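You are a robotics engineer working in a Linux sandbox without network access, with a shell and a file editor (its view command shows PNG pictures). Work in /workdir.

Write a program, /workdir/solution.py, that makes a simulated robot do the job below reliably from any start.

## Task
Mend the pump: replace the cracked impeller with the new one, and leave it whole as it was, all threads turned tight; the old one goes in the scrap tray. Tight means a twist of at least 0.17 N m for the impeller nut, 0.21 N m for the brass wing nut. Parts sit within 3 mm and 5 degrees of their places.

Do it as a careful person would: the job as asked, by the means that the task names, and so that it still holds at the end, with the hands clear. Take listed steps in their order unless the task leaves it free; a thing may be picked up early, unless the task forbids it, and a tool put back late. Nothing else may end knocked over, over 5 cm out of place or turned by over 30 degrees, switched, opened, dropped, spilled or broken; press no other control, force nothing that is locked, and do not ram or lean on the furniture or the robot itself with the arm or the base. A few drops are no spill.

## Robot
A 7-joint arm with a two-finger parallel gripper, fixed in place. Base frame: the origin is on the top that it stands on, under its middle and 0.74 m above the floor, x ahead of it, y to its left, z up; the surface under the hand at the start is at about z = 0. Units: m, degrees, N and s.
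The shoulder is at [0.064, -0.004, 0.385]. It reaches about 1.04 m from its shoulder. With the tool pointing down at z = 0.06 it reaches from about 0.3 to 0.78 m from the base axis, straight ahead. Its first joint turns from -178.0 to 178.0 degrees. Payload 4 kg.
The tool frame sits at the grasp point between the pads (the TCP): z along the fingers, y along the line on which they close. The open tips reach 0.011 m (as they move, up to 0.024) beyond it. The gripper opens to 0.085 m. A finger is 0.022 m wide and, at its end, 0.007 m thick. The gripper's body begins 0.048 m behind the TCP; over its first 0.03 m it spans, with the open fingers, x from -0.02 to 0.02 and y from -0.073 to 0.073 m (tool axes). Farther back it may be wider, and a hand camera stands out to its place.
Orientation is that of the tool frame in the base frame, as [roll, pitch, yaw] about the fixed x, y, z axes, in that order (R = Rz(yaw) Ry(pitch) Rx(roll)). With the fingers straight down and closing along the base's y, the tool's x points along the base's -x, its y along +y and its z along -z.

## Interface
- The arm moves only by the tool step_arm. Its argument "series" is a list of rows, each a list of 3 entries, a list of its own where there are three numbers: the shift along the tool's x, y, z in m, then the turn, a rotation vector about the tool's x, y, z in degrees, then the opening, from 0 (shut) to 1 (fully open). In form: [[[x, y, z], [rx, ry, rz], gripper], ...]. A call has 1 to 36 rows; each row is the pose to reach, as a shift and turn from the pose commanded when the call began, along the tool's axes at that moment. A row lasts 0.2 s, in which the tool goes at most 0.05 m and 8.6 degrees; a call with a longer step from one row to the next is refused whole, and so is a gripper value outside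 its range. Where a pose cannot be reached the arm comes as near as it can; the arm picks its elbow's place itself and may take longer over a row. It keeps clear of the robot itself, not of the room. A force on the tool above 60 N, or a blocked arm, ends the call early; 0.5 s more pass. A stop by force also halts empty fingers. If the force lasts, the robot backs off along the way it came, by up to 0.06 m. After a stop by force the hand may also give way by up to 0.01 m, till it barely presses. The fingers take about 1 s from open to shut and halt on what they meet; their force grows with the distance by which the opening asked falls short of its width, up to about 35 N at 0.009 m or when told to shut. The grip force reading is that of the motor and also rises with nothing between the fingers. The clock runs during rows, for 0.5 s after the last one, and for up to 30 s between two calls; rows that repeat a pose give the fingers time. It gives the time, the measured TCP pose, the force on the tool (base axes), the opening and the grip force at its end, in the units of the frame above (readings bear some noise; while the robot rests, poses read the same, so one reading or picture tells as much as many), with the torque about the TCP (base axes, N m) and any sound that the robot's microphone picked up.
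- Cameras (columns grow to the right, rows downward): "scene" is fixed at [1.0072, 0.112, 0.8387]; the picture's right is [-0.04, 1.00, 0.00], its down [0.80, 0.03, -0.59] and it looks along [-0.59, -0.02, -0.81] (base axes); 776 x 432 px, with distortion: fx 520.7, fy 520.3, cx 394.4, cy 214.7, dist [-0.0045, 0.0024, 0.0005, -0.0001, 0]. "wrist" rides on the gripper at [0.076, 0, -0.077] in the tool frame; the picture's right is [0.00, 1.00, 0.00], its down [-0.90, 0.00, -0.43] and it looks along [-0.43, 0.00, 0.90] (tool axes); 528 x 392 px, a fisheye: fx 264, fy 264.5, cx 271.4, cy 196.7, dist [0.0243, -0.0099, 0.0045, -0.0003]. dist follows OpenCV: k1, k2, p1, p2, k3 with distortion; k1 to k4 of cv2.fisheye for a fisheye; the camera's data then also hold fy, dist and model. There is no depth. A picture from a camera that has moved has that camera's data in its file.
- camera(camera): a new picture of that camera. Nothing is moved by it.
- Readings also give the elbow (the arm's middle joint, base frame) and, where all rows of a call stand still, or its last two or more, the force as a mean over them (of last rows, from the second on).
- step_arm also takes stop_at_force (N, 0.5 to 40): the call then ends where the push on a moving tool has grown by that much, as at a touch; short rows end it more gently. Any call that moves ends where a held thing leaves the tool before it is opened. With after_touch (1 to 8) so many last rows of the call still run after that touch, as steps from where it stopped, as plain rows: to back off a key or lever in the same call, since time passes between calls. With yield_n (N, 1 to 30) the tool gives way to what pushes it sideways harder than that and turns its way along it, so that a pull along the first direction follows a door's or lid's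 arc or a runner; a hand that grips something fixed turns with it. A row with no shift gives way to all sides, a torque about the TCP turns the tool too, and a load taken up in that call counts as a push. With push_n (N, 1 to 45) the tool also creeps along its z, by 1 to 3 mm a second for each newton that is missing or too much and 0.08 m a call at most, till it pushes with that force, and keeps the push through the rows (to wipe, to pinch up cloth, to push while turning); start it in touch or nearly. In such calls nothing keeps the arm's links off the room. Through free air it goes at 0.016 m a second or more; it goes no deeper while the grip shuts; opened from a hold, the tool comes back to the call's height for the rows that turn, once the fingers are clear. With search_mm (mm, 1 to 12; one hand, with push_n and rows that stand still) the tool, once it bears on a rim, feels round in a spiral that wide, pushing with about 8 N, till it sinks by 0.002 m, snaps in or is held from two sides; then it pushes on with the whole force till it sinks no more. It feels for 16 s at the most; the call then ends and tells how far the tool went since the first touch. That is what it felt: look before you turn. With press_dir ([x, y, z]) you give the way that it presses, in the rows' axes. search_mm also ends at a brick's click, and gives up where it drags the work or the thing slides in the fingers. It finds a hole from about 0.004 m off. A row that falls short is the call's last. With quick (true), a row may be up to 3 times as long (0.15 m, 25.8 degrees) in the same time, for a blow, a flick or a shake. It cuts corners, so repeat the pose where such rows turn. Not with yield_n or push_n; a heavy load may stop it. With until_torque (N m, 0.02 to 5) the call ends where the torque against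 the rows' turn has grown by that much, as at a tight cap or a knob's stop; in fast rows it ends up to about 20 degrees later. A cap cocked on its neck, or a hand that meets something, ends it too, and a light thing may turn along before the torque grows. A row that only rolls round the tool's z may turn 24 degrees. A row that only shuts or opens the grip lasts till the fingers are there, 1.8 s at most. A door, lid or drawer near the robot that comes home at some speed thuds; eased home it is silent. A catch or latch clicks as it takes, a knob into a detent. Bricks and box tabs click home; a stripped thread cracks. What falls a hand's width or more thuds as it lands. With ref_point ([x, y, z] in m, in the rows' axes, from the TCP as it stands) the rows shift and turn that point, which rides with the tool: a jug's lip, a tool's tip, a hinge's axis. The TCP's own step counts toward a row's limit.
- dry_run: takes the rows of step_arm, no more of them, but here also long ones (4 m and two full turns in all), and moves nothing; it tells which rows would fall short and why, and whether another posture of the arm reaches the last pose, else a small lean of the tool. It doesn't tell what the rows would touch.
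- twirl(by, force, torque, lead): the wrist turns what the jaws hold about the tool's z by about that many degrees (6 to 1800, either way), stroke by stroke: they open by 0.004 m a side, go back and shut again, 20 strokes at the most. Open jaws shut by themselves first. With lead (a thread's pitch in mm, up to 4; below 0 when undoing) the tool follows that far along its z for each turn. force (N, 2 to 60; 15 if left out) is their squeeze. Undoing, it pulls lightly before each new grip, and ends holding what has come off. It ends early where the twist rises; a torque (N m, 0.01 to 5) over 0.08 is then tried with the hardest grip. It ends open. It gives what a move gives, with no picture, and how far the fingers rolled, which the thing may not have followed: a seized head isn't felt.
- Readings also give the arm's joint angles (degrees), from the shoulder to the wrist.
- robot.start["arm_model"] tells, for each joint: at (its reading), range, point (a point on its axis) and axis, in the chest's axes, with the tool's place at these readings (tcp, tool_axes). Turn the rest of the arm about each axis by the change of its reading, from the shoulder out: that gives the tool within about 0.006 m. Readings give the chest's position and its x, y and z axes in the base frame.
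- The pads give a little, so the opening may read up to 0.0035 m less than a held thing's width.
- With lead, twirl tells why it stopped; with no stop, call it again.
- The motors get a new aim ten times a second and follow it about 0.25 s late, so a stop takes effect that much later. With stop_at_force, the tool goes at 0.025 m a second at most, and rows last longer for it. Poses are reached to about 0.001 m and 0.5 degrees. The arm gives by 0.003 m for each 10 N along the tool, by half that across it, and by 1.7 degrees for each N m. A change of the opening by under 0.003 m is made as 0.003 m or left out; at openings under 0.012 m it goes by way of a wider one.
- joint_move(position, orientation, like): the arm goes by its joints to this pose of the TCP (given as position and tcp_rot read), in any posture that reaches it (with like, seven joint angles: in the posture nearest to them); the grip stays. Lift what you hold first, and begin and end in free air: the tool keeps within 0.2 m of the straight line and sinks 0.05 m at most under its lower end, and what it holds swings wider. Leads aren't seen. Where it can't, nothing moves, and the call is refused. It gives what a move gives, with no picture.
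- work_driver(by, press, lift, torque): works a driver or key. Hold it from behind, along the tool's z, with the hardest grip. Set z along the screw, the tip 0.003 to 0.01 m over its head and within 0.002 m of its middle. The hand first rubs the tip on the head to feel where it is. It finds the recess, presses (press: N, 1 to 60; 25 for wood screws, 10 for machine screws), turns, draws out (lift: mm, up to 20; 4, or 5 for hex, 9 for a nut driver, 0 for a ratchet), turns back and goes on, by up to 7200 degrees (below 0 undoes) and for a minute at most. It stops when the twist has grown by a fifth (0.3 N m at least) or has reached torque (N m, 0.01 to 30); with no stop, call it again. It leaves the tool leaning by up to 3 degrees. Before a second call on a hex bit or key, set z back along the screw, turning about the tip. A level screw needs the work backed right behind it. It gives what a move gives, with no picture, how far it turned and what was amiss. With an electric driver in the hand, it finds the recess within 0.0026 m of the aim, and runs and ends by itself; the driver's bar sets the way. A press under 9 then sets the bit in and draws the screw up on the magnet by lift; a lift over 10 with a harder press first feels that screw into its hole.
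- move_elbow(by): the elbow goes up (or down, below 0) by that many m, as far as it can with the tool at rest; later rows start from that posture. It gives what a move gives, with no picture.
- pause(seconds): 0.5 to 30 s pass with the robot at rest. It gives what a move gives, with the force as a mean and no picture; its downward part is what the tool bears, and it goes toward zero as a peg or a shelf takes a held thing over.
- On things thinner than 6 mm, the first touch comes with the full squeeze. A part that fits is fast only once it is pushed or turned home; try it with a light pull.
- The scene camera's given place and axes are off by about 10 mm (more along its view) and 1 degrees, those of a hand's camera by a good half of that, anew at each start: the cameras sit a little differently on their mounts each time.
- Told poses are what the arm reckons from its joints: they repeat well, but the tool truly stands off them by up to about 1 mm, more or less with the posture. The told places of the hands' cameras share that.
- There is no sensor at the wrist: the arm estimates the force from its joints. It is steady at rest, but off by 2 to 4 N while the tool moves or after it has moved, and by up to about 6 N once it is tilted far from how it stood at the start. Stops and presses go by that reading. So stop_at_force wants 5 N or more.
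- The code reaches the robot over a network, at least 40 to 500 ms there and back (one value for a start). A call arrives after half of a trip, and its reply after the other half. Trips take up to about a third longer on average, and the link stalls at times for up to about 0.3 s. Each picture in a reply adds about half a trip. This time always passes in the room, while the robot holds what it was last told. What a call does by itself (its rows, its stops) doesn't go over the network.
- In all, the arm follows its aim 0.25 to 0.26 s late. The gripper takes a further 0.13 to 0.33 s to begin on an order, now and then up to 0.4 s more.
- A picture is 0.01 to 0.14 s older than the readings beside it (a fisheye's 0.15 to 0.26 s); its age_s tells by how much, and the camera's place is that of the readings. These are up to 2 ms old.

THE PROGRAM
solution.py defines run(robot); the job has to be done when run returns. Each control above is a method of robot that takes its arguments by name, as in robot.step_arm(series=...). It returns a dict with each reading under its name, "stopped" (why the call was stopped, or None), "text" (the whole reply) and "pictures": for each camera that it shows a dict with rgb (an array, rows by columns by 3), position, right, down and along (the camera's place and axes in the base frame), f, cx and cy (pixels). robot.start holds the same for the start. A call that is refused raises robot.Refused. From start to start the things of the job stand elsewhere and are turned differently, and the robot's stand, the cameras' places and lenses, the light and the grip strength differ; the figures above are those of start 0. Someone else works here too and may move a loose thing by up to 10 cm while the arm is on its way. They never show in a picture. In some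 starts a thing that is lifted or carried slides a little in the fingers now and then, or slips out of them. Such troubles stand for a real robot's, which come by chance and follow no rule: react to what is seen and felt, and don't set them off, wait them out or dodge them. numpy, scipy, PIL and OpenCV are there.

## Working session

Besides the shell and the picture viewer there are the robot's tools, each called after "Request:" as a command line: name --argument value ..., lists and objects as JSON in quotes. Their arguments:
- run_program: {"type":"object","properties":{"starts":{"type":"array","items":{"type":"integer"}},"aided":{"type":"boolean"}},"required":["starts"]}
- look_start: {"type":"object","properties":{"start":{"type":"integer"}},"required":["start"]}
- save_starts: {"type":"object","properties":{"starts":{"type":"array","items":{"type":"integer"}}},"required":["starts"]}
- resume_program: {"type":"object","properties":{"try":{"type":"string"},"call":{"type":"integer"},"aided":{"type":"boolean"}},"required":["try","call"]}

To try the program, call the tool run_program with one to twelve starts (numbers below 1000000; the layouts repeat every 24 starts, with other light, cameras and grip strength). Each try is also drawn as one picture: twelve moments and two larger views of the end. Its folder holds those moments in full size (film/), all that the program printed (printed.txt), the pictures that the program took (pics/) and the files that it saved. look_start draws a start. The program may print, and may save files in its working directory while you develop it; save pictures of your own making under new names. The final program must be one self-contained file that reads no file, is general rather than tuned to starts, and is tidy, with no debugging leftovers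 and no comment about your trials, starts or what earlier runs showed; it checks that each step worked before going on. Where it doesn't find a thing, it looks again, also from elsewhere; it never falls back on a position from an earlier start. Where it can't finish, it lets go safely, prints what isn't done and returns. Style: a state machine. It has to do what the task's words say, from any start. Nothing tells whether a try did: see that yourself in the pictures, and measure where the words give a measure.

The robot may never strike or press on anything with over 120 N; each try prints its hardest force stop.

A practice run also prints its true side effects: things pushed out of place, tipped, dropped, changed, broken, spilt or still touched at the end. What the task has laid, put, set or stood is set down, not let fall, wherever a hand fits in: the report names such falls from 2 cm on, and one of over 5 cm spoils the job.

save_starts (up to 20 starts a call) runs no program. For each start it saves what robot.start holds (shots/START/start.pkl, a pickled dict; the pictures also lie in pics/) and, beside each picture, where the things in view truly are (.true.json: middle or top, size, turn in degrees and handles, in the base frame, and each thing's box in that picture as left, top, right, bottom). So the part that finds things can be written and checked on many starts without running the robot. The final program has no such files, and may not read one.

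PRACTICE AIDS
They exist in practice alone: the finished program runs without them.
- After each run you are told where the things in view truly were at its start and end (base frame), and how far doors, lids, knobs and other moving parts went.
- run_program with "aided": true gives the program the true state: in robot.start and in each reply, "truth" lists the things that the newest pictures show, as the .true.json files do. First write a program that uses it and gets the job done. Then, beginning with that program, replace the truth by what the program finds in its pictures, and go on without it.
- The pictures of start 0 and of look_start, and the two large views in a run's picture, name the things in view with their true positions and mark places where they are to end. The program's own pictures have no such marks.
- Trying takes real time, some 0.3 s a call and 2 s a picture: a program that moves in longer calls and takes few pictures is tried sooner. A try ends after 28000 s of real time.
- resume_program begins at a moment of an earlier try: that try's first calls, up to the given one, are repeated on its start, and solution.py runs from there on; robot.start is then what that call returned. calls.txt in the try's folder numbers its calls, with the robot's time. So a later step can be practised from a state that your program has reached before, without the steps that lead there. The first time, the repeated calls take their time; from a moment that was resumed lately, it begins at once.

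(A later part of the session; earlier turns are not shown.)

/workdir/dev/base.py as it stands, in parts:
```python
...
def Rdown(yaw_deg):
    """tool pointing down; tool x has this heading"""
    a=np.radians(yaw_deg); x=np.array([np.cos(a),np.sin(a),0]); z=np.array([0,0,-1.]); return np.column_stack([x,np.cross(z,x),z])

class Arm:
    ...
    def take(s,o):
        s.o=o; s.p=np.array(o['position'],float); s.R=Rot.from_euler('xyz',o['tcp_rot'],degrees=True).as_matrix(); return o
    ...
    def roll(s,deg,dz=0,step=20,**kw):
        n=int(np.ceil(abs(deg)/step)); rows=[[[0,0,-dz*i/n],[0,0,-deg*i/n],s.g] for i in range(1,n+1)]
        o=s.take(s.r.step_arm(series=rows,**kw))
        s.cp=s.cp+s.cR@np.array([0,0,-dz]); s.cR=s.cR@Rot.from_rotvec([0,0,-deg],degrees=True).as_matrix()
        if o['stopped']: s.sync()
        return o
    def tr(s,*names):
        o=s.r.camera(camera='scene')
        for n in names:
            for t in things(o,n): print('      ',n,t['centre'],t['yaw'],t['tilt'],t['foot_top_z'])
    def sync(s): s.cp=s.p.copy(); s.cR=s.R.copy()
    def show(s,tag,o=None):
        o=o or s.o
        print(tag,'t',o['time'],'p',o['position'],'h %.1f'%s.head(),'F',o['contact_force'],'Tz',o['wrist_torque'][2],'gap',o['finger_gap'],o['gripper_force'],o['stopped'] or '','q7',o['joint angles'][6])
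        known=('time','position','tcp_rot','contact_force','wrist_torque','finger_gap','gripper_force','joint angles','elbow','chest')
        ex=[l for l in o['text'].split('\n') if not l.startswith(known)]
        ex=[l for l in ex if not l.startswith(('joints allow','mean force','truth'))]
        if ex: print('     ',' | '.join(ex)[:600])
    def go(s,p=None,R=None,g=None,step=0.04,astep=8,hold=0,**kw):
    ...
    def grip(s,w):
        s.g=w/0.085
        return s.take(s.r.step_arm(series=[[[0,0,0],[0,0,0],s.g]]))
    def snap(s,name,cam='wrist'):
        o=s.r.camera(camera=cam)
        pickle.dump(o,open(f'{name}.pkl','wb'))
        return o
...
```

```bash
cd /workdir; cat > dev/e1.py <<'EOF'
def P(x,y,z):
    a=np.radians(45); return np.array([0.468+x*np.cos(a)-y*np.sin(a),0.154+x*np.sin(a)+y*np.cos(a),z])
def run(robot):
    A=Arm(robot); A.g=0
    A.go(P(-0.02,-0.15,0.21)); A.go(P(-0.02,-0.15,0.042)); A.show('touch',A.go(P(-0.02,-0.15,0.028),step=0.002,stop_at_force=5)); A.grip(0.04); A.snap('park0'); A.go(P(-0.02,-0.15,0.08)); A.snap('park1');A.go(P(-0.02,-0.15,0.2))
    A.go(P(0.062,0,0.2),Rdown(-90)); A.go(R=Rdown(-135));A.go(P(0.062,0,0.144))
    for k in range(14):
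        A.grip(0)
        A.roll(180,0.0005,step=24); f0=A.o['contact_force'][2]
        p=A.cp.copy()
        if k>9:
          A.go(p+[0,0,0.003],hold=2); print(k,'z',A.p[2],'f',f0,A.o['contact_force'][2],A.o['finger_gap'])
          if A.p[2]-p[2]>0.002: break
          A.go(p); 
        A.grip(0.042); A.roll(-180,0,step=24)
    A.go(P(0.062,0,0.2)); A.go(P(0.05,-0.15,0.2));A.go(P(0.05,-0.15,0.042)); A.show('touch',A.go(P(0.05,-0.15,0.028),step=0.002,stop_at_force=5)); A.grip(0.04);  A.go(P(0.05,-0.15,0.2))
    A.tr('brass wing nut')
    A.go(P(0,0,0.2),Rdown(-45),g=0.8); A.snap('h0'); A.go(P(0,0,0.16)); A.snap('h1')
    A.show('touch',A.go(P(0,0,0.11),step=0.002,stop_at_force=5)); A.go(A.p+[0,0,0.010]); A.snap('h2')
    A.show('grip',A.grip(0)); A.snap('h3')
    for dz in (0.003,0.005,0.01,0.02,0.02,0.02):
        A.show('up',A.go(A.cp+[0,0,dz],step=0.005))
    A.snap('h4'); A.tr('pump housing','pump motor')
EOF
cat dev/base.py dev/e1.py > solution.py
```

```text
(no output)
```

Request:
resume_program --try "006_start0" --call 83 --aided true

```text
start 0: the program ran to its end; ended at 361 s after 96 calls; force stops 0; side effects: pump housing is still touched; picture: runs/007_start0/film.png
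truly, at the start (base frame, m): impeller middle [0.319, 0.01, 0.013], turned -90.0 degrees; pump housing middle [0.48, 0.142, 0.104], turned 45.0 degrees; impeller nut middle [0.468, 0.154, 0.116], turned 45.0 degrees; brass wing nut middle [0.424, 0.11, 0.12], turned 45.0 degrees; brass wing nut middle [0.512, 0.198, 0.12], turned 45.0 degrees; scrap tray inside top [0.641, 0.334, 0.004], turned 41.0 degrees; drain pump leaflet middle [0.286, 0.367, 0.133], turned 29.0 degrees; pump motor middle [0.462, 0.16, 0.061], turned 45.0 degrees
truly, at the end (base frame, m): impeller middle [0.319, 0.01, 0.013], turned -90.0 degrees; pump housing middle [0.48, 0.142, 0.182], turned 45.0 degrees; brass wing nut middle [0.56, 0.033, 0.01], turned 45.0 degrees; brass wing nut middle [0.609, 0.084, 0.01], turned 45.0 degrees; cracked impeller middle [0.468, 0.154, 0.097], turned 45.0 degrees; scrap tray inside top [0.641, 0.334, 0.004], turned 41.0 degrees; pump motor middle [0.462, 0.16, 0.061], turned 45.0 degrees; drain pump leaflet middle [0.286, 0.367, 0.133], turned 29.0 degrees; scrap tray middle [0.641, 0.334, 0.016], turned 41.0 degrees
touch t 165.1 p [0.5599, 0.0334, 0.0343] h 45.3 F [-0.6, 0.2, 0.3] Tz 0.09 gap 0.0037 31.0 stopped in row 7: the force on the tool changed by as much as was asked; the commanded pose now lies on the row's line, as far along as the tool got q7 -6.0
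      stopped in row 7: the force on the tool changed by as much as was asked; the commanded pose now lies on the row's line, as far along as the tool got
10 z 0.1495 f 3.7 -5.6 0.0037
11 z 0.1503 f 2.6 -5.3 0.0037
12 z 0.1519 f 4.9 0.6 0.0037
13 z 0.1533 f 3.2 1.5 0.0037
touch t 332.9 p [0.6092, 0.084, 0.0343] h 44.9 F [0.0, -0.3, 0.2] Tz 0.08 gap 0.0037 30.8 stopped in row 8: the force on the tool changed by as much as was asked; the commanded pose now lies on the row's line, as far along as the tool got q7 17.4
      stopped in row 8: the force on the tool changed by as much as was asked; the commanded pose now lies on the row's line, as far along as the tool got
       brass wing nut [0.56, 0.033, 0.01] 45.0 0 [0.0, 0.02]
       brass wing nut [0.609, 0.084, 0.01] 45.0 0 [0.0, 0.02]
touch t 347.5 p [0.4683, 0.1539, 0.1247] h -44.8 F [-0.6, 0.4, 2.7] Tz 0.25 gap 0.068 0.2 stopped in row 19: the force on the tool changed by as much as was asked; the commanded pose now lies on the row's line, as far along as the tool got q7 -65.1
      stopped in row 19: the force on the tool changed by as much as was asked; the commanded pose now lies on the row's line, as far along as the tool got
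grip t 351.2 p [0.4677, 0.1537, 0.135] h -44.8 F [0.9, 0.3, 1.1] Tz -0.08 gap 0.0422 34.0  q7 -64.8
up t 352.7 p [0.4676, 0.1536, 0.1365] h -44.8 F [1.1, 0.7, -1.1] Tz -0.09 gap 0.0422 33.8  q7 -64.8
up t 353.9 p [0.4677, 0.1536, 0.1426] h -44.8 F [1.5, 0.4, -0.9] Tz -0.09 gap 0.0422 34.3  q7 -64.8
up t 355.3 p [0.4676, 0.1537, 0.1525] h -44.8 F [1.9, -0.8, -0.5] Tz -0.23 gap 0.0422 34.2  q7 -64.8
up t 357.1 p [0.4682, 0.1539, 0.1729] h -44.8 F [-0.2, -1.7, -0.3] Tz -0.03 gap 0.0422 34.2  q7 -64.7
up t 358.7 p [0.4681, 0.1539, 0.1928] h -44.8 F [1.3, -0.6, -1.5] Tz -0.14 gap 0.0422 34.0  q7 -64.7
up t 360.3 p [0.4682, 0.154, 0.2131] h -44.8 F [0.3, 0.1, -0.7] Tz -0.16 gap 0.0422 34.4  q7 -64.7
       pump housing [0.48, 0.142, 0.182] 45.0 1 [0.155, 0.209]
       pump motor [0.462, 0.16, 0.061] 45.0 0 [0.0, 0.121]
```

```bash
cd /workdir; sed -i "s/ex=\[l for l in ex if not l.startswith(('joints allow','mean force','truth'))\]/ex=[l for l in ex if not l.startswith(('joints allow','mean force','truth','stopped in'))]/; s/o\['stopped'\] or '','q7'/(o['stopped'] or '')[:50],'q7'/" dev/base.py; cat > dev/e1.py <<'EOF'
def P(x,y,z):
    a=np.radians(45); return np.array([0.468+x*np.cos(a)-y*np.sin(a),0.154+x*np.sin(a)+y*np.cos(a),z])
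def run(robot):
    A=Arm(robot); A.g=0
    A.go(P(-0.13,-0.15,0.213)); A.go(P(-0.13,-0.15,0.066)); A.show('touch',A.go(P(-0.13,-0.15,0.05),step=0.002,stop_at_force=5)); A.grip(0.07); A.go(P(-0.13,-0.15,0.1)); A.snap('hp');A.go(P(-0.13,-0.15,0.2))
    A.go(P(0,0,0.2),g=1.0); A.snap('in0'); A.go(P(0,0,0.155)); A.snap('in1'); A.go(R=Rdown(45)); A.snap('in2')
    A.go(P(-0.04,0,0.15));A.snap('in3')
    A.go(P(0,0,0.155),Rdown(-45),g=0.5)
    A.tr('impeller nut','cracked impeller','pump housing')
    A.go(P(0,0,0.134)); A.show('grip',A.grip(0)); A.snap('in4')
    for j in range(4): A.show('  r',A.roll(10,0,step=5))
    A.tr('impeller nut','cracked impeller')
    A.show('  r',A.roll(140,0.0005))
    A.tr('impeller nut','cracked impeller')
EOF
cat dev/base.py dev/e1.py > solution.py; tail -1 runs/007_start0/calls.txt
```

```text
179 361.0 s camera
```

Request:
resume_program --try "007_start0" --call 179 --aided true

```text
start 0: the program ran to its end; ended at 396 s after 27 calls; force stops 0; side effects: pump nut is still touched; picture: runs/008_start0/film.png
truly, at the start (base frame, m): impeller middle [0.319, 0.01, 0.013], turned -90.0 degrees; pump housing middle [0.48, 0.142, 0.104], turned 45.0 degrees; impeller nut middle [0.468, 0.154, 0.116], turned 45.0 degrees; brass wing nut middle [0.424, 0.11, 0.12], turned 45.0 degrees; brass wing nut middle [0.512, 0.198, 0.12], turned 45.0 degrees; scrap tray inside top [0.641, 0.334, 0.004], turned 41.0 degrees; drain pump leaflet middle [0.286, 0.367, 0.133], turned 29.0 degrees; pump motor middle [0.462, 0.16, 0.061], turned 45.0 degrees
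truly, at the end (base frame, m): impeller middle [0.319, 0.01, 0.013], turned -90.0 degrees; pump housing middle [0.495, -0.057, 0.026], turned 45.0 degrees; impeller nut middle [0.468, 0.154, 0.117], turned -135.0 degrees; brass wing nut middle [0.56, 0.033, 0.01], turned 45.0 degrees; brass wing nut middle [0.609, 0.084, 0.01], turned 45.0 degrees; cracked impeller middle [0.468, 0.154, 0.097], turned 45.0 degrees; scrap tray inside top [0.641, 0.334, 0.004], turned 41.0 degrees; pump motor middle [0.462, 0.16, 0.061], turned 45.0 degrees; drain pump leaflet middle [0.286, 0.367, 0.133], turned 29.0 degrees; scrap tray middle [0.641, 0.334, 0.016], turned 41.0 degrees
touch t 366.7 p [0.4824, -0.0445, 0.057] h -45.1 F [0.6, -1.1, -0.2] Tz 0.09 gap 0.0422 34.4 stopped in row 7: the force on the tool changed by q7 -36.7
       impeller nut [0.468, 0.154, 0.116] 45.0 0 [0.109, 0.124]
       cracked impeller [0.468, 0.154, 0.097] 45.0 0 [0.084, 0.109]
       pump housing [0.495, -0.057, 0.026] 45.0 0 [0.0, 0.052]
grip t 386.9 p [0.468, 0.1542, 0.134] h -44.7 F [1.5, 0.9, 0.7] Tz 0.15 gap 0.0241 34.9  q7 -61.3
  r t 388.5 p [0.468, 0.1542, 0.1341] h -34.9 F [2.5, 2.2, 0.7] Tz 0.06 gap 0.0241 35.0  q7 -55.2
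  r t 389.7 p [0.468, 0.1542, 0.1341] h -24.9 F [0.7, 2.3, -0.2] Tz 0.12 gap 0.0241 34.9  q7 -48.0
  r t 391.0 p [0.4679, 0.1541, 0.1341] h -14.8 F [0.8, 3.1, 0.3] Tz 0.02 gap 0.0241 34.9  q7 -40.8
  r t 392.2 p [0.4679, 0.154, 0.1342] h -4.7 F [0.8, 3.2, 0.9] Tz -0.01 gap 0.0241 35.1  q7 -33.5
       impeller nut [0.468, 0.154, 0.117] 85.0 0 [0.109, 0.124]
       cracked impeller [0.468, 0.154, 0.097] 45.0 0 [0.084, 0.109]
  r t 395.2 p [0.4683, 0.1538, 0.1348] h 135.2 F [3.2, 0.1, -0.8] Tz -0.04 gap 0.0241 35.0  q7 61.1
       impeller nut [0.468, 0.154, 0.117] -135.0 0 [0.11, 0.125]
       cracked impeller [0.468, 0.154, 0.097] 45.0 0 [0.084, 0.109]
```

```bash
cd /workdir; python3 dev/sheet.py runs/007_start0/{park1,h1,h4}.pkl runs/008_start0/{hp,in1,in2,in3,in4}.pkl runs/006_start0/held2.pkl -g 0.75 -o v/b.png; tail -1 runs/008_start0/calls.txt
```

```text
206 395.6 s camera
```

View /workdir/v/b.png

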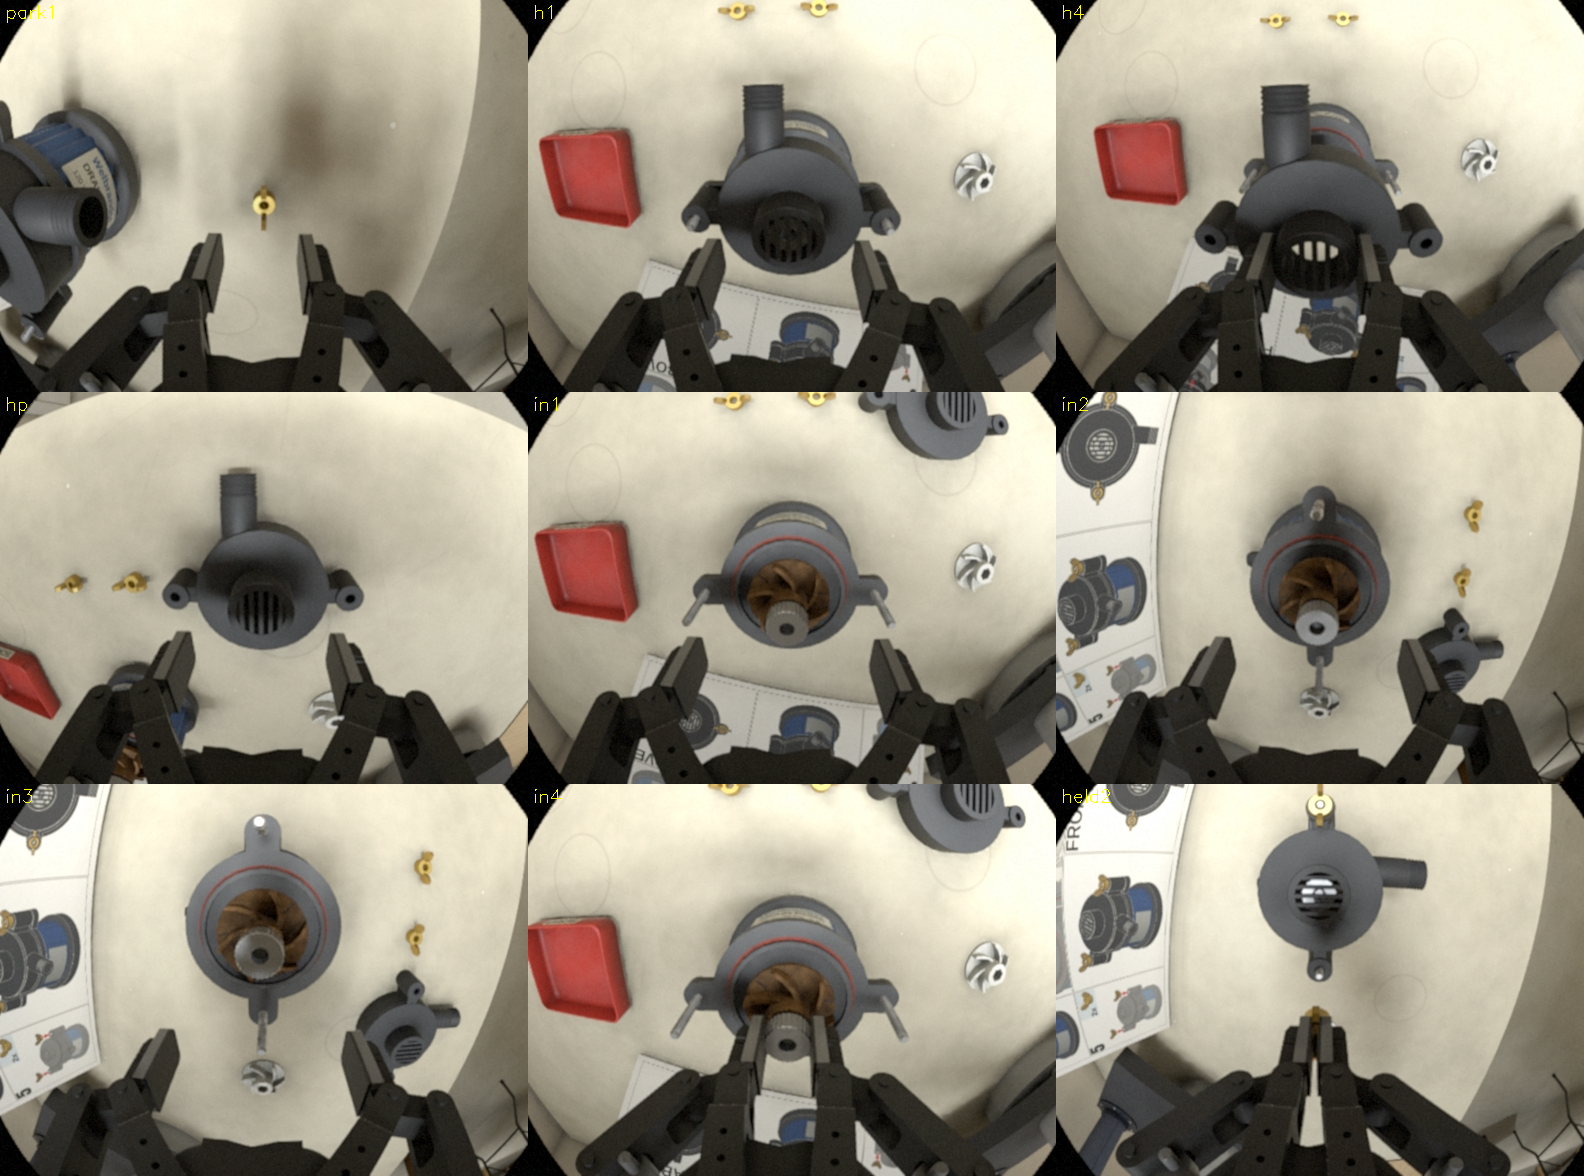

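```bash
cd /workdir; cat > dev/e1.py <<'EOF'
def P(x,y,z):
    a=np.radians(45); return np.array([0.468+x*np.cos(a)-y*np.sin(a),0.154+x*np.sin(a)+y*np.cos(a),z])
def run(robot):
    A=Arm(robot); A.g=0
    A.grip(0.034); A.roll(-120)
    for k in range(4):
        o=A.take(robot.twirl(by=-1800,force=30,lead=-1.0)); A.sync(); A.show('tw'); A.tr('impeller nut')
        if o['gripper_force']>5: break
    A.g=0
    A.go(A.cp+[0,0,0.03]); A.snap('n0'); A.tr('impeller nut')
    A.go(P(0,0,0.19)); A.go(P(0.12,-0.15,0.19),Rdown(-45)); A.go(P(0.12,-0.15,0.034)); A.show('touch',A.go(P(0.12,-0.15,0.015),step=0.002,stop_at_force=5)); A.grip(0.05); A.go(P(0.12,-0.15,0.06)); A.snap('n1'); A.go(P(0.12,-0.15,0.19))
    A.go(P(0,0,0.155),g=0.5); A.snap('n2'); A.go(P(0,0,0.124)); A.show('grip',A.grip(0)); A.snap('n3')
    for dz in (0.003,0.005,0.01,0.02,0.02):
        A.show('up',A.go(A.cp+[0,0,dz],step=0.005))
    A.snap('n4'); A.tr('cracked impeller')
    A.go(P(0.25,0,0.18),Rdown(0)); A.go(P(0.25,0,0.052)); A.show('touch',A.go(P(0.25,0,0.03),step=0.002,stop_at_force=5)); A.grip(0.045); A.go(P(0.25,0,0.1)); A.snap('n5');A.go(P(0.25,0,0.18))
    A.go(P(0,0,0.155),Rdown(-45),g=1); A.snap('n6'); A.go(P(0,0.05,0.155)); A.snap('n7'); A.go(P(0,0,0.14),Rdown(45)); A.snap('n8')
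EOF
cat dev/base.py dev/e1.py > solution.py
```

```text
(no output)
```

Request:
resume_program --try "008_start0" --call 206 --aided true

```text
start 0: the program ran to its end; ended at 623 s after 44 calls; force stops 0; side effects: none; picture: runs/009_start0/film.png
truly, at the start (base frame, m): impeller middle [0.319, 0.01, 0.013], turned -90.0 degrees; pump housing middle [0.48, 0.142, 0.104], turned 45.0 degrees; impeller nut middle [0.468, 0.154, 0.116], turned 45.0 degrees; brass wing nut middle [0.424, 0.11, 0.12], turned 45.0 degrees; brass wing nut middle [0.512, 0.198, 0.12], turned 45.0 degrees; scrap tray inside top [0.641, 0.334, 0.004], turned 41.0 degrees; drain pump leaflet middle [0.286, 0.367, 0.133], turned 29.0 degrees; pump motor middle [0.462, 0.16, 0.061], turned 45.0 degrees
truly, at the end (base frame, m): impeller middle [0.319, 0.01, 0.013], turned -90.0 degrees; pump housing middle [0.495, -0.057, 0.026], turned 45.0 degrees; impeller nut middle [0.637, 0.123, 0.008], turned 62.0 degrees; brass wing nut middle [0.56, 0.033, 0.01], turned 45.0 degrees; brass wing nut middle [0.609, 0.084, 0.01], turned 45.0 degrees; cracked impeller middle [0.489, 0.184, 0.098], turned 60.0 degrees; scrap tray inside top [0.641, 0.334, 0.004], turned 41.0 degrees; pump motor middle [0.462, 0.16, 0.061], turned 45.0 degrees; drain pump leaflet middle [0.286, 0.367, 0.133], turned 29.0 degrees; scrap tray middle [0.641, 0.334, 0.016], turned 41.0 degrees
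tw t 477.6 p [0.4683, 0.1544, 0.1387] h -125.1 F [-0.9, -0.8, 0.2] Tz 0.07 gap 0.0357 0.0  q7 163.4
      fingers rolled: -940.0 | strokes: 6
       impeller nut [0.468, 0.154, 0.12] 83.0 0 [0.113, 0.128]
tw t 547.5 p [0.4678, 0.1538, 0.1418] h -124.7 F [-0.2, -0.9, -0.1] Tz -0.08 gap 0.036 0.0  q7 163.7
      fingers rolled: -720.0 | strokes: 5
       impeller nut [0.468, 0.154, 0.123] 84.0 0 [0.115, 0.13]
tw t 583.5 p [0.4674, 0.1541, 0.1486] h -124.5 F [0.1, -0.1, -0.8] Tz -0.2 gap 0.0241 34.7 it has come off its thread and is still held q7 164.9
      fingers rolled: -360.0 | strokes: 3 | stopped: it has come off its thread and is still held
       impeller nut [0.467, 0.154, 0.129] 83.0 0 [0.122, 0.137]
       impeller nut [0.468, 0.155, 0.159] 83.0 0 [0.152, 0.167]
touch t 592.1 p [0.5206, 0.1459, 0.1772] h -107.1 F [0.2, -0.3, -1.0] Tz 0.13 gap 0.0241 34.4  q7 175.8
      out of reach, approached as far as the arm can: row 3 (row 3: joint 6, 7 at its end (1 is at the shoulder); short by 0.003 m and 0.0 degrees)
grip t 601.0 p [0.4681, 0.154, 0.1241] h -107.5 F [-0.6, 0.8, 1.8] Tz 0.01 gap 0.0218 34.9  q7 165.8
up t 602.4 p [0.4678, 0.154, 0.1268] h -107.5 F [-0.4, 0.3, 0.9] Tz -0.17 gap 0.0218 34.7  q7 165.7
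up t 603.5 p [0.4678, 0.1539, 0.132] h -107.5 F [-0.1, 0.0, 0.3] Tz -0.28 gap 0.0218 35.1  q7 165.7
up t 605.0 p [0.4678, 0.1541, 0.1422] h -107.5 F [0.6, 0.2, -0.5] Tz -0.19 gap 0.0218 34.9  q7 165.7
up t 606.7 p [0.4683, 0.154, 0.162] h -107.6 F [0.2, 0.6, 0.3] Tz -0.12 gap 0.0218 35.1  q7 166.3
up t 608.3 p [0.468, 0.154, 0.182] h -107.6 F [-1.5, 0.7, -0.5] Tz -0.07 gap 0.0218 35.2  q7 166.6
       cracked impeller [0.468, 0.154, 0.154] 42.0 0 [0.142, 0.167]
touch t 613.4 p [0.4897, 0.177, 0.1728] h -99.4 F [-0.6, 0.4, -0.8] Tz -0.11 gap 0.0218 34.6  q7 175.4
      out of reach, approached as far as the arm can: row 4 (row 4: joint 6, 7 at its end (1 is at the shoulder); short by 0.003 m and 1.0 degrees)
```

```bash
cd /workdir; cat runs/009_start0/calls.txt | sed -n '205,218p'; cat > dev/base.py <<'EOF'
import numpy as np, cv2, pickle, json
from scipy.spatial.transform import Rotation as Rot

def Rdown(yaw_deg):
    a=np.radians(yaw_deg); x=np.array([np.cos(a),np.sin(a),0]); z=np.array([0,0,-1.]); return np.column_stack([x,np.cross(z,x),z])
def wrap(a,m=360): return (a+m/2)%m-m/2
class Arm:
    def __init__(s,robot):
        s.r=robot; s.take(robot.start); s.sync(); s.g=min(1,robot.start['finger_gap']/0.085) if robot.start['gripper_force']<5 else 0
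    def take(s,o):
        s.o=o; s.p=np.array(o['position'],float); s.R=Rot.from_euler('xyz',o['tcp_rot'],degrees=True).as_matrix(); return o
    def head(s):
        h=np.degrees(np.arctan2(s.R[1,0],s.R[0,0])); ref=np.degrees(np.arctan2(s.p[1],s.p[0]-0.06))+s.o['joint angles'][6]*1.2
        return ref+wrap(h-ref)
    def sync(s): s.cp=s.p.copy(); s.h=s.head()
    def show(s,tag,o=None):
        o=o or s.o
        print(tag,'t',o['time'],'p',o['position'],'h %.1f'%s.head(),'F',o['contact_force'],'Tz',o['wrist_torque'][2],'gap',o['finger_gap'],o['gripper_force'],(o['stopped'] or '')[:50],'q7',o['joint angles'][6])
        known=('time','position','tcp_rot','contact_force','wrist_torque','finger_gap','gripper_force','joint angles','elbow','chest','joints allow','mean force','truth','stopped in')
        ex=[l for l in o['text'].split('\n') if not l.startswith(known)]
        if ex: print('     ',' | '.join(ex)[:400])
    def go(s,p=None,h=None,g=None,step=0.04,astep=8,hold=0,**kw):
        p=s.cp.copy() if p is None else np.array(p,float); h=s.h if h is None else h
        if g is not None: s.g=g
        while True:
            d=Rdown(s.h).T@(p-s.cp); dh=h-s.h
            n=max(1,int(np.ceil(np.linalg.norm(d)/step)),int(np.ceil(abs(dh)/astep)))
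            m=min(n,36-hold)
            rows=[[(d*i/n).tolist(),[0,0,-dh*i/n],s.g] for i in range(1,m+1)]
            if m==n: rows+= [rows[-1]]*hold
            o=s.take(s.r.step_arm(series=rows,**kw))
            s.cp=s.cp+(p-s.cp)*m/n; s.h+=dh*m/n
            if 'out of reach' in o['text']: s.show('FAIL'); raise RuntimeError('reach')
            if o['stopped']:
                if np.linalg.norm(d[:2])<1e-6:
                    s.cp[2]=s.p[2]
                    if abs(dh)>0: s.h=s.h+wrap(s.head()-s.h)
                else: s.sync()
                break
            if m==n: break
        return o
    def fine(s,p,tol=0.00015,n=3):
        p=np.array(p,float)
        s.go(p)
        for i in range(n):
            e=p-s.p
            if np.linalg.norm(e[:2])<tol: break
            s.go(s.cp+e*[1,1,0])
    def roll(s,deg,dz=0,step=24,**kw): return s.go(s.cp+[0,0,dz],s.h+deg,astep=step,**kw)
    def jm(s,p,h,like=None):
        if like is None:
            az=np.degrees(np.arctan2(p[1],p[0]-0.06)); like=[az,25,0,100,0,55,h-az]
        o=s.take(s.r.joint_move(position=list(map(float,p)),orientation=Rot.from_matrix(Rdown(h)).as_euler('xyz',degrees=True).tolist(),like=[float(x) for x in like])); s.cp=np.array(p,float); s.h=h; return o
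    def grip(s,w):
        s.g=w/0.085
        return s.take(s.r.step_arm(series=[[[0,0,0],[0,0,0],s.g]]))
    def snap(s,name,cam='wrist'):
        o=s.r.camera(camera=cam); pickle.dump(o,open(f'{name}.pkl','wb')); return o
    def tr(s,*names):
        o=s.r.camera(camera='scene'); o2=s.r.camera(camera='wrist')
        for n in names:
            for t in things(o,n) or things(o2,n): print('      ',n,t['centre'],t['yaw'],t['tilt'],t['foot_top_z'])
def things(o,name): return [t for t in o['truth'] if t['name']==name]
def P(x,y,z):
    a=np.radians(45); return np.array([0.468+x*np.cos(a)-y*np.sin(a),0.154+x*np.sin(a)+y*np.cos(a),z])
EOF
cat > dev/e1.py <<'EOF'
def run(robot):
    A=Arm(robot); A.g=0
    A.show('s')
    A.go(P(0,0,0.2)); A.show('jm',A.jm(P(0.0,0,0.25),-45)); A.go(P(0.12,-0.15,0.2)); A.go(P(0.12,-0.15,0.034)); A.show('touch',A.go(P(0.12,-0.15,0.015),step=0.002,stop_at_force=5)); A.grip(0.05); A.go(P(0.12,-0.15,0.06)); A.snap('n1'); A.go(P(0.12,-0.15,0.19))
    A.go(P(0,0,0.19));A.go(P(0,0,0.155),g=0.5); A.snap('n2'); A.go(P(0,0,0.124)); A.show('grip',A.grip(0)); A.snap('n3')
    for dz in (0.01,0.05):
        A.show('up',A.go(A.cp+[0,0,dz],step=0.005))
    A.snap('n4'); A.tr('cracked impeller')
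    A.go(P(0.25,0,0.18),0); A.go(P(0.25,0,0.052)); A.show('touch',A.go(P(0.25,0,0.03),step=0.002,stop_at_force=5)); A.grip(0.045); A.go(P(0.25,0,0.1)); A.snap('n5');A.go(P(0.25,0,0.18))
    A.go(P(0,0,0.18),-45,g=1);A.go(P(0,0,0.155)); A.snap('n6'); A.go(P(0,0.05,0.155)); A.snap('n7'); A.go(P(0,0,0.14),45); A.snap('n8')
    A.go(P(0,0,0.2))
    A.go([0.319,0.01,0.2],0,g=0.5); A.go([0.319,0.01,0.07]); A.snap('i0'); A.go([0.319,0.01,0.040]); A.show('grip',A.grip(0)); A.snap('i1'); A.go([0.319,0.01,0.2]); A.tr('impeller')
EOF
cat dev/base.py dev/e1.py > solution.py
```

```text
205 395.2 s step_arm
206 395.6 s camera
207 397.1 s step_arm
208 399.4 s step_arm
209 477.6 s twirl
210 477.9 s camera
211 547.5 s twirl
212 547.8 s camera
213 583.5 s twirl
214 583.8 s camera
215 585.1 s step_arm
216 585.4 s camera
217 585.9 s camera
218 587.0 s step_arm
```

Request:
resume_program --try "009_start0" --call 217 --aided true

```text
start 0: the program ran to its end; ended at 655 s after 44 calls; force stops 0; side effects: pump impeller is still touched; picture: runs/010_start0/film.png
truly, at the start (base frame, m): impeller middle [0.319, 0.01, 0.013], turned -90.0 degrees; pump housing middle [0.48, 0.142, 0.104], turned 45.0 degrees; impeller nut middle [0.468, 0.154, 0.116], turned 45.0 degrees; brass wing nut middle [0.424, 0.11, 0.12], turned 45.0 degrees; brass wing nut middle [0.512, 0.198, 0.12], turned 45.0 degrees; scrap tray inside top [0.641, 0.334, 0.004], turned 41.0 degrees; drain pump leaflet middle [0.286, 0.367, 0.133], turned 29.0 degrees; pump motor middle [0.462, 0.16, 0.061], turned 45.0 degrees
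truly, at the end (base frame, m): impeller middle [0.318, 0.011, 0.172], turned -90.0 degrees; pump housing middle [0.495, -0.057, 0.026], turned 45.0 degrees; impeller nut middle [0.659, 0.133, 0.008], turned 163.0 degrees; brass wing nut middle [0.56, 0.033, 0.01], turned 45.0 degrees; brass wing nut middle [0.609, 0.084, 0.01], turned 45.0 degrees; cracked impeller middle [0.645, 0.331, 0.017], turned 90.0 degrees; scrap tray inside top [0.641, 0.334, 0.004], turned 41.0 degrees; pump motor middle [0.462, 0.16, 0.061], turned 45.0 degrees; drain pump leaflet middle [0.286, 0.367, 0.133], turned 29.0 degrees
s t 585.9 p [0.4679, 0.1545, 0.1788] h 235.5 F [1.1, 0.7, -0.4] Tz -0.09 gap 0.0241 34.4  q7 167.5
      taken
jm t 599.8 p [0.4679, 0.1541, 0.2499] h -44.9 F [-0.5, 0.0, 0.1] Tz -0.06 gap 0.0241 35.0  q7 -63.6
touch t 605.9 p [0.6593, 0.1328, 0.027] h -44.8 F [-0.4, 0.3, 2.3] Tz 0.13 gap 0.0241 34.9 stopped in row 7: the force on the tool changed by q7 -54.1
grip t 617.0 p [0.4684, 0.154, 0.124] h -44.8 F [-0.5, -0.4, 0.9] Tz 0.15 gap 0.0218 35.1  q7 -60.3
up t 618.8 p [0.4679, 0.1539, 0.1345] h -44.8 F [1.0, -1.0, 0.9] Tz -0.1 gap 0.0218 34.6  q7 -60.4
up t 621.6 p [0.4682, 0.1541, 0.1844] h -44.8 F [1.1, -0.1, -0.4] Tz -0.18 gap 0.0218 34.9  q7 -61.0
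       cracked impeller [0.468, 0.154, 0.156] 45.0 0 [0.143, 0.169]
touch t 629.3 p [0.6453, 0.3313, 0.0442] h -0.1 F [1.2, -0.2, 1.1] Tz 0.03 gap 0.0218 35.0 stopped in row 8: the force on the tool changed by q7 -32.0
grip t 651.3 p [0.3191, 0.0097, 0.04] h 0.1 F [1.2, 1.7, 1.3] Tz 0.07 gap 0.0218 34.5  q7 -16.2
       impeller [0.318, 0.011, 0.172] -90.0 0 [0.159, 0.185]
```

```bash
cd /workdir; python3 dev/sheet.py runs/010_start0/{n1,n2,n4,n6,n7,n8,i0,i1}.pkl -g 0.75 -o v/b.png --crop 160 110 370 320 -s 1.9 -c 4; tail -1 runs/010_start0/calls.txt
```

```text
261 654.2 s camera
```

View /workdir/v/b.png

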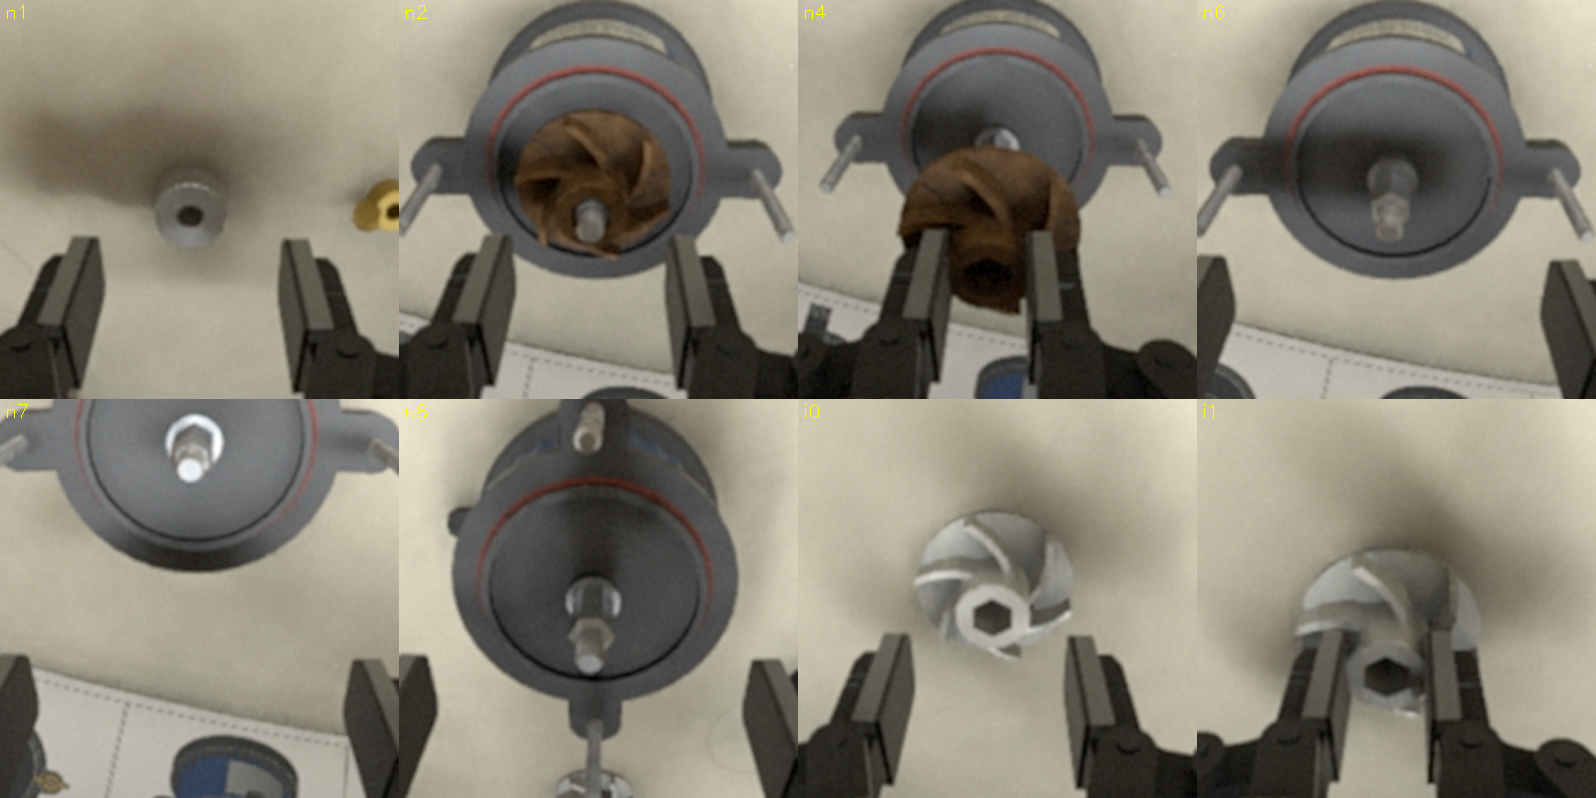

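```bash
cd /workdir; cat > dev/e1.py <<'EOF'
def run(robot):
    A=Arm(robot); A.g=0
    A.go(P(0,0,0.2),-45)
    for dx,dy,dh in [(0,0,0),(0.0007,0,0),(0.0014,0,0),(0,0.0014,0),(0,0,4),(0,0,8),(0,0,20)]:
        A.go(h=-45+dh)
        A.fine(P(dx,dy,0.162))
        A.show(f'{dx} {dy} {dh}',A.go(A.cp*[1,1,0]+[0,0,0.12],step=0.003,stop_at_force=6))
        if dh==20:
            A.show('push',A.go(A.cp,h=A.h-35,astep=2,push_n=6))
            A.sync()
        A.tr('impeller')
        A.go(A.cp*[1,1,0]+[0,0,0.162],step=0.005)
EOF
cat dev/base.py dev/e1.py > solution.py
```

```text
(no output)
```

Request:
resume_program --try "010_start0" --call 261 --aided true

```text
start 0: the program ran to its end; ended at 746 s after 65 calls; force stops 0; side effects: pump impeller is still touched; picture: runs/011_start0/film.png
truly, at the start (base frame, m): impeller middle [0.319, 0.01, 0.013], turned -90.0 degrees; pump housing middle [0.48, 0.142, 0.104], turned 45.0 degrees; impeller nut middle [0.468, 0.154, 0.116], turned 45.0 degrees; brass wing nut middle [0.424, 0.11, 0.12], turned 45.0 degrees; brass wing nut middle [0.512, 0.198, 0.12], turned 45.0 degrees; scrap tray inside top [0.641, 0.334, 0.004], turned 41.0 degrees; drain pump leaflet middle [0.286, 0.367, 0.133], turned 29.0 degrees; pump motor middle [0.462, 0.16, 0.061], turned 45.0 degrees
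truly, at the end (base frame, m): impeller middle [0.468, 0.154, 0.132], turned -150.0 degrees; pump housing middle [0.495, -0.057, 0.026], turned 45.0 degrees; impeller nut middle [0.659, 0.133, 0.008], turned 163.0 degrees; brass wing nut middle [0.56, 0.033, 0.01], turned 45.0 degrees; brass wing nut middle [0.609, 0.084, 0.01], turned 45.0 degrees; cracked impeller middle [0.645, 0.331, 0.017], turned 90.0 degrees; scrap tray inside top [0.641, 0.334, 0.004], turned 41.0 degrees; pump motor middle [0.461, 0.157, 0.061], turned 40.0 degrees; drain pump leaflet middle [0.286, 0.367, 0.133], turned 29.0 degrees; scrap tray middle [0.641, 0.334, 0.016], turned 41.0 degrees
0 0 0 t 665.8 p [0.4684, 0.1542, 0.1239] h -44.9 F [0.5, 0.3, -0.2] Tz 0.15 gap 0.0218 34.5 stopped in row 15: the force on the tool changed b q7 -65.1
       impeller [0.468, 0.154, 0.097] -135.0 0 [0.084, 0.109]
0.0007 0 0 t 678.1 p [0.4683, 0.1545, 0.1239] h -44.9 F [1.6, -0.1, 1.9] Tz 0.18 gap 0.0218 34.6 stopped in row 15: the force on the tool changed b q7 -64.8
       impeller [0.468, 0.155, 0.097] -135.0 0 [0.084, 0.109]
0.0014 0 0 t 690.2 p [0.4684, 0.1542, 0.124] h -44.9 F [-1.2, -1.6, 0.4] Tz 0.02 gap 0.0218 34.6 stopped in row 15: the force on the tool changed b q7 -64.4
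       impeller [0.468, 0.154, 0.097] -135.0 0 [0.084, 0.109]
0 0.0014 0 t 702.5 p [0.4679, 0.1544, 0.1238] h -44.9 F [2.9, -0.3, 0.6] Tz 0.0 gap 0.0218 34.6 stopped in row 15: the force on the tool changed b q7 -64.1
       impeller [0.468, 0.154, 0.097] -135.0 0 [0.084, 0.109]
0 0 4 t 715.0 p [0.4684, 0.1542, 0.124] h -41.4 F [0.0, 1.0, 0.5] Tz 0.05 gap 0.0218 34.9 stopped in row 15: the force on the tool changed b q7 -61.1
       impeller [0.468, 0.154, 0.097] -131.0 0 [0.084, 0.109]
0 0 8 t 727.4 p [0.4683, 0.154, 0.124] h -37.1 F [0.9, 0.5, 1.5] Tz 0.18 gap 0.0218 34.3 stopped in row 15: the force on the tool changed b q7 -57.6
       impeller [0.468, 0.154, 0.097] -127.0 0 [0.084, 0.109]
0 0 20 t 738.6 p [0.4683, 0.1542, 0.1443] h -24.9 F [0.6, -1.0, 0.8] Tz 0.05 gap 0.0218 35.0 stopped in row 9: the force on the tool changed by q7 -48.4
push t 743.0 p [0.4682, 0.154, 0.1324] h -59.6 F [-2.4, -0.9, 5.1] Tz 0.28 gap 0.0218 34.8  q7 -72.6
       impeller [0.468, 0.154, 0.105] -150.0 0 [0.092, 0.117]
```

```bash
cd /workdir; sed -n '261,270p' runs/011_start0/calls.txt | tr '\n' ';'; cat > dev/e1.py <<'EOF'
def run(robot):
    A=Arm(robot); A.g=0; A.show('s')
    A.grip(0.045); A.go(P(0,0,0.19)); n=P(0.12,-0.15,0)
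    A.go(n+[0,0,0.19]); A.go(n+[0,0,0.06]); A.fine(n+[0,0,0.026]); A.show('g',A.grip(0)); A.go(n+[0,0,0.17]); A.snap('nh')
    A.go(P(0,0,0.17),90)
    for dx,dy in [(0.003,0),(0.002,0),(0.001,0),(0,0)]:
        A.fine(P(dx,dy,0.152))
        A.show(f'{dx} {dy}',A.go(A.cp*[1,1,0]+[0,0,0.135],step=0.002,stop_at_force=5))
        A.tr('impeller nut')
        if dx: A.go(A.cp*[1,1,0]+[0,0,0.152],step=0.005)
    for k in range(14):
        A.show(f'k{k}',A.roll(-180,-0.000625,step=15,until_torque=0.15))
        A.tr('impeller nut')
        if A.o['stopped']: break
        A.grip(0.034); A.roll(180); A.grip(0)
    A.tr('pump motor')
    for k in range(8):
        A.roll(-3,step=3,hold=3); A.show('   tight'); 
    A.tr('impeller nut','pump motor')
EOF
cat dev/base.py dev/e1.py > solution.py
```

```text
261 654.2 s camera;262 656.5 s step_arm;263 657.7 s step_arm;264 658.6 s step_arm;265 659.6 s step_arm;266 660.6 s step_arm;267 661.6 s step_arm;268 665.8 s step_arm;269 666.0 s camera;270 666.5 s camera;
```

Request:
resume_program --try "011_start0" --call 268 --aided true

```text
start 0: the program ran to its end; ended at 750 s after 65 calls; force stops 0; side effects: pump nut is still touched; picture: runs/012_start0/film.png
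truly, at the start (base frame, m): impeller middle [0.319, 0.01, 0.013], turned -90.0 degrees; pump housing middle [0.48, 0.142, 0.104], turned 45.0 degrees; impeller nut middle [0.468, 0.154, 0.116], turned 45.0 degrees; brass wing nut middle [0.424, 0.11, 0.12], turned 45.0 degrees; brass wing nut middle [0.512, 0.198, 0.12], turned 45.0 degrees; scrap tray inside top [0.641, 0.334, 0.004], turned 41.0 degrees; drain pump leaflet middle [0.286, 0.367, 0.133], turned 29.0 degrees; pump motor middle [0.462, 0.16, 0.061], turned 45.0 degrees
truly, at the end (base frame, m): impeller middle [0.468, 0.154, 0.097], turned -135.0 degrees; pump housing middle [0.495, -0.057, 0.026], turned 45.0 degrees; impeller nut middle [0.468, 0.154, 0.123], turned -129.0 degrees; brass wing nut middle [0.56, 0.033, 0.01], turned 45.0 degrees; brass wing nut middle [0.609, 0.084, 0.01], turned 45.0 degrees; cracked impeller middle [0.645, 0.331, 0.017], turned 90.0 degrees; scrap tray inside top [0.641, 0.334, 0.004], turned 41.0 degrees; pump motor middle [0.463, 0.16, 0.061], turned 45.0 degrees; drain pump leaflet middle [0.286, 0.367, 0.133], turned 29.0 degrees; scrap tray middle [0.641, 0.334, 0.016], turned 41.0 degrees
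.1
g t 677.8 p [0.6589, 0.1331, 0.0258] h -44.9 F [-0.5, -0.8, 1.7] Tz -0.1 gap 0.0241 34.7  q7 -55.7
0.003 0 t 687.3 p [0.47, 0.1564, 0.1445] h 89.7 F [1.1, -0.2, 0.8] Tz 0.14 gap 0.0241 35.0 stopped in row 7: the force on the tool changed by q7 38.5
       impeller nut [0.47, 0.157, 0.126] -63.0 0 [0.118, 0.134]
0.002 0 t 693.4 p [0.4683, 0.1548, 0.1425] h 89.7 F [-2.3, -3.4, -1.9] Tz -0.02 gap 0.0231 35.0 stopped in row 6: the force on the tool changed by q7 38.4
       impeller nut [0.468, 0.154, 0.124] -73.0 0 [0.116, 0.131]
0.001 0 t 702.1 p [0.4684, 0.1549, 0.1427] h 89.7 F [0.2, -0.6, 0.6] Tz 0.11 gap 0.0231 35.1 stopped in row 8: the force on the tool changed by q7 38.4
       impeller nut [0.468, 0.154, 0.124] -73.0 0 [0.116, 0.131]
0 0 t 710.7 p [0.4682, 0.1545, 0.1428] h 89.7 F [0.2, 0.3, -0.1] Tz 0.08 gap 0.0231 33.9 stopped in row 7: the force on the tool changed by q7 38.5
       impeller nut [0.468, 0.154, 0.124] -73.0 0 [0.116, 0.131]
k0 t 715.2 p [0.4684, 0.1534, 0.1421] h -90.6 F [2.7, 0.9, 0.0] Tz 0.02 gap 0.0231 35.3  q7 -92.4
       impeller nut [0.468, 0.154, 0.123] 106.0 0 [0.116, 0.131]
k1 t 725.5 p [0.468, 0.1542, 0.1415] h -90.7 F [2.5, 0.4, 0.9] Tz 0.06 gap 0.0231 35.2  q7 -96.3
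       impeller nut [0.468, 0.154, 0.123] -74.0 0 [0.115, 0.13]
k2 t 734.2 p [0.468, 0.1543, 0.1415] h 58.5 F [1.3, -0.5, 2.7] Tz 0.01 gap 0.0231 34.9 stopped in row 3: the torque grew by the amount as q7 7.8
       impeller nut [0.468, 0.154, 0.123] -105.0 0 [0.115, 0.13]
       pump motor [0.463, 0.16, 0.061] 45.0 0 [0.0, 0.121]
   tight t 737.6 p [0.468, 0.1543, 0.1415] h 55.8 F [0.3, -0.2, 2.5] Tz 0.1 gap 0.0231 34.8  q7 5.7
   tight t 739.2 p [0.468, 0.1542, 0.1415] h 52.8 F [0.4, -0.1, 1.9] Tz -0.01 gap 0.0231 34.8  q7 3.4
   tight t 740.8 p [0.468, 0.1542, 0.1415] h 49.8 F [-0.2, -0.9, 1.4] Tz -0.01 gap 0.0231 35.3  q7 1.1
   tight t 742.4 p [0.468, 0.1542, 0.1415] h 47.1 F [-1.3, 0.2, 1.0] Tz -0.01 gap 0.0231 35.1  q7 -0.9
   tight t 744.0 p [0.468, 0.1542, 0.1415] h 43.9 F [-1.2, 0.3, 0.8] Tz 0.1 gap 0.0231 35.1  q7 -3.2
   tight t 745.6 p [0.468, 0.1542, 0.1414] h 40.9 F [0.4, -0.5, 0.0] Tz 0.05 gap 0.0231 35.3  q7 -5.4
   tight t 747.2 p [0.468, 0.1542, 0.1414] h 37.9 F [0.3, -1.1, 0.5] Tz 0.09 gap 0.0231 34.6  q7 -7.7
   tight t 748.9 p [0.468, 0.1542, 0.1414] h 34.7 F [-0.5, 0.2, 0.6] Tz -0.05 gap 0.0231 35.0  q7 -10.0
       impeller nut [0.468, 0.154, 0.123] -129.0 0 [0.115, 0.13]
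       pump motor [0.463, 0.16, 0.061] 45.0 0 [0.0, 0.121]
```

```bash
cd /workdir; tail -1 runs/012_start0/calls.txt; cat > dev/e1.py <<'EOF'
def tq(A,n=4):
    T=[A.take(A.r.pause(seconds=0.5))['wrist_torque'][2] for i in range(n)]
    return T
def run(robot):
    A=Arm(robot); A.g=0
    print(tq(A,12)); print(A.o['text'])
    print([A.take(robot.pause(seconds=3))['wrist_torque'][2] for i in range(6)])
    A.grip(0.034); A.go(P(0,0,0.140),100,astep=24); A.grip(0)
    for k in range(9):
        A.roll(-180,-0.000625,step=15); print(k,A.o['stopped'],tq(A),A.p[2],A.o['contact_force'])
        if k>6: A.tr('impeller nut','pump motor')
        A.grip(0.034); A.roll(180); A.grip(0)
EOF
cat dev/base.py dev/e1.py > solution.py
```

```text
333 749.6 s camera
```

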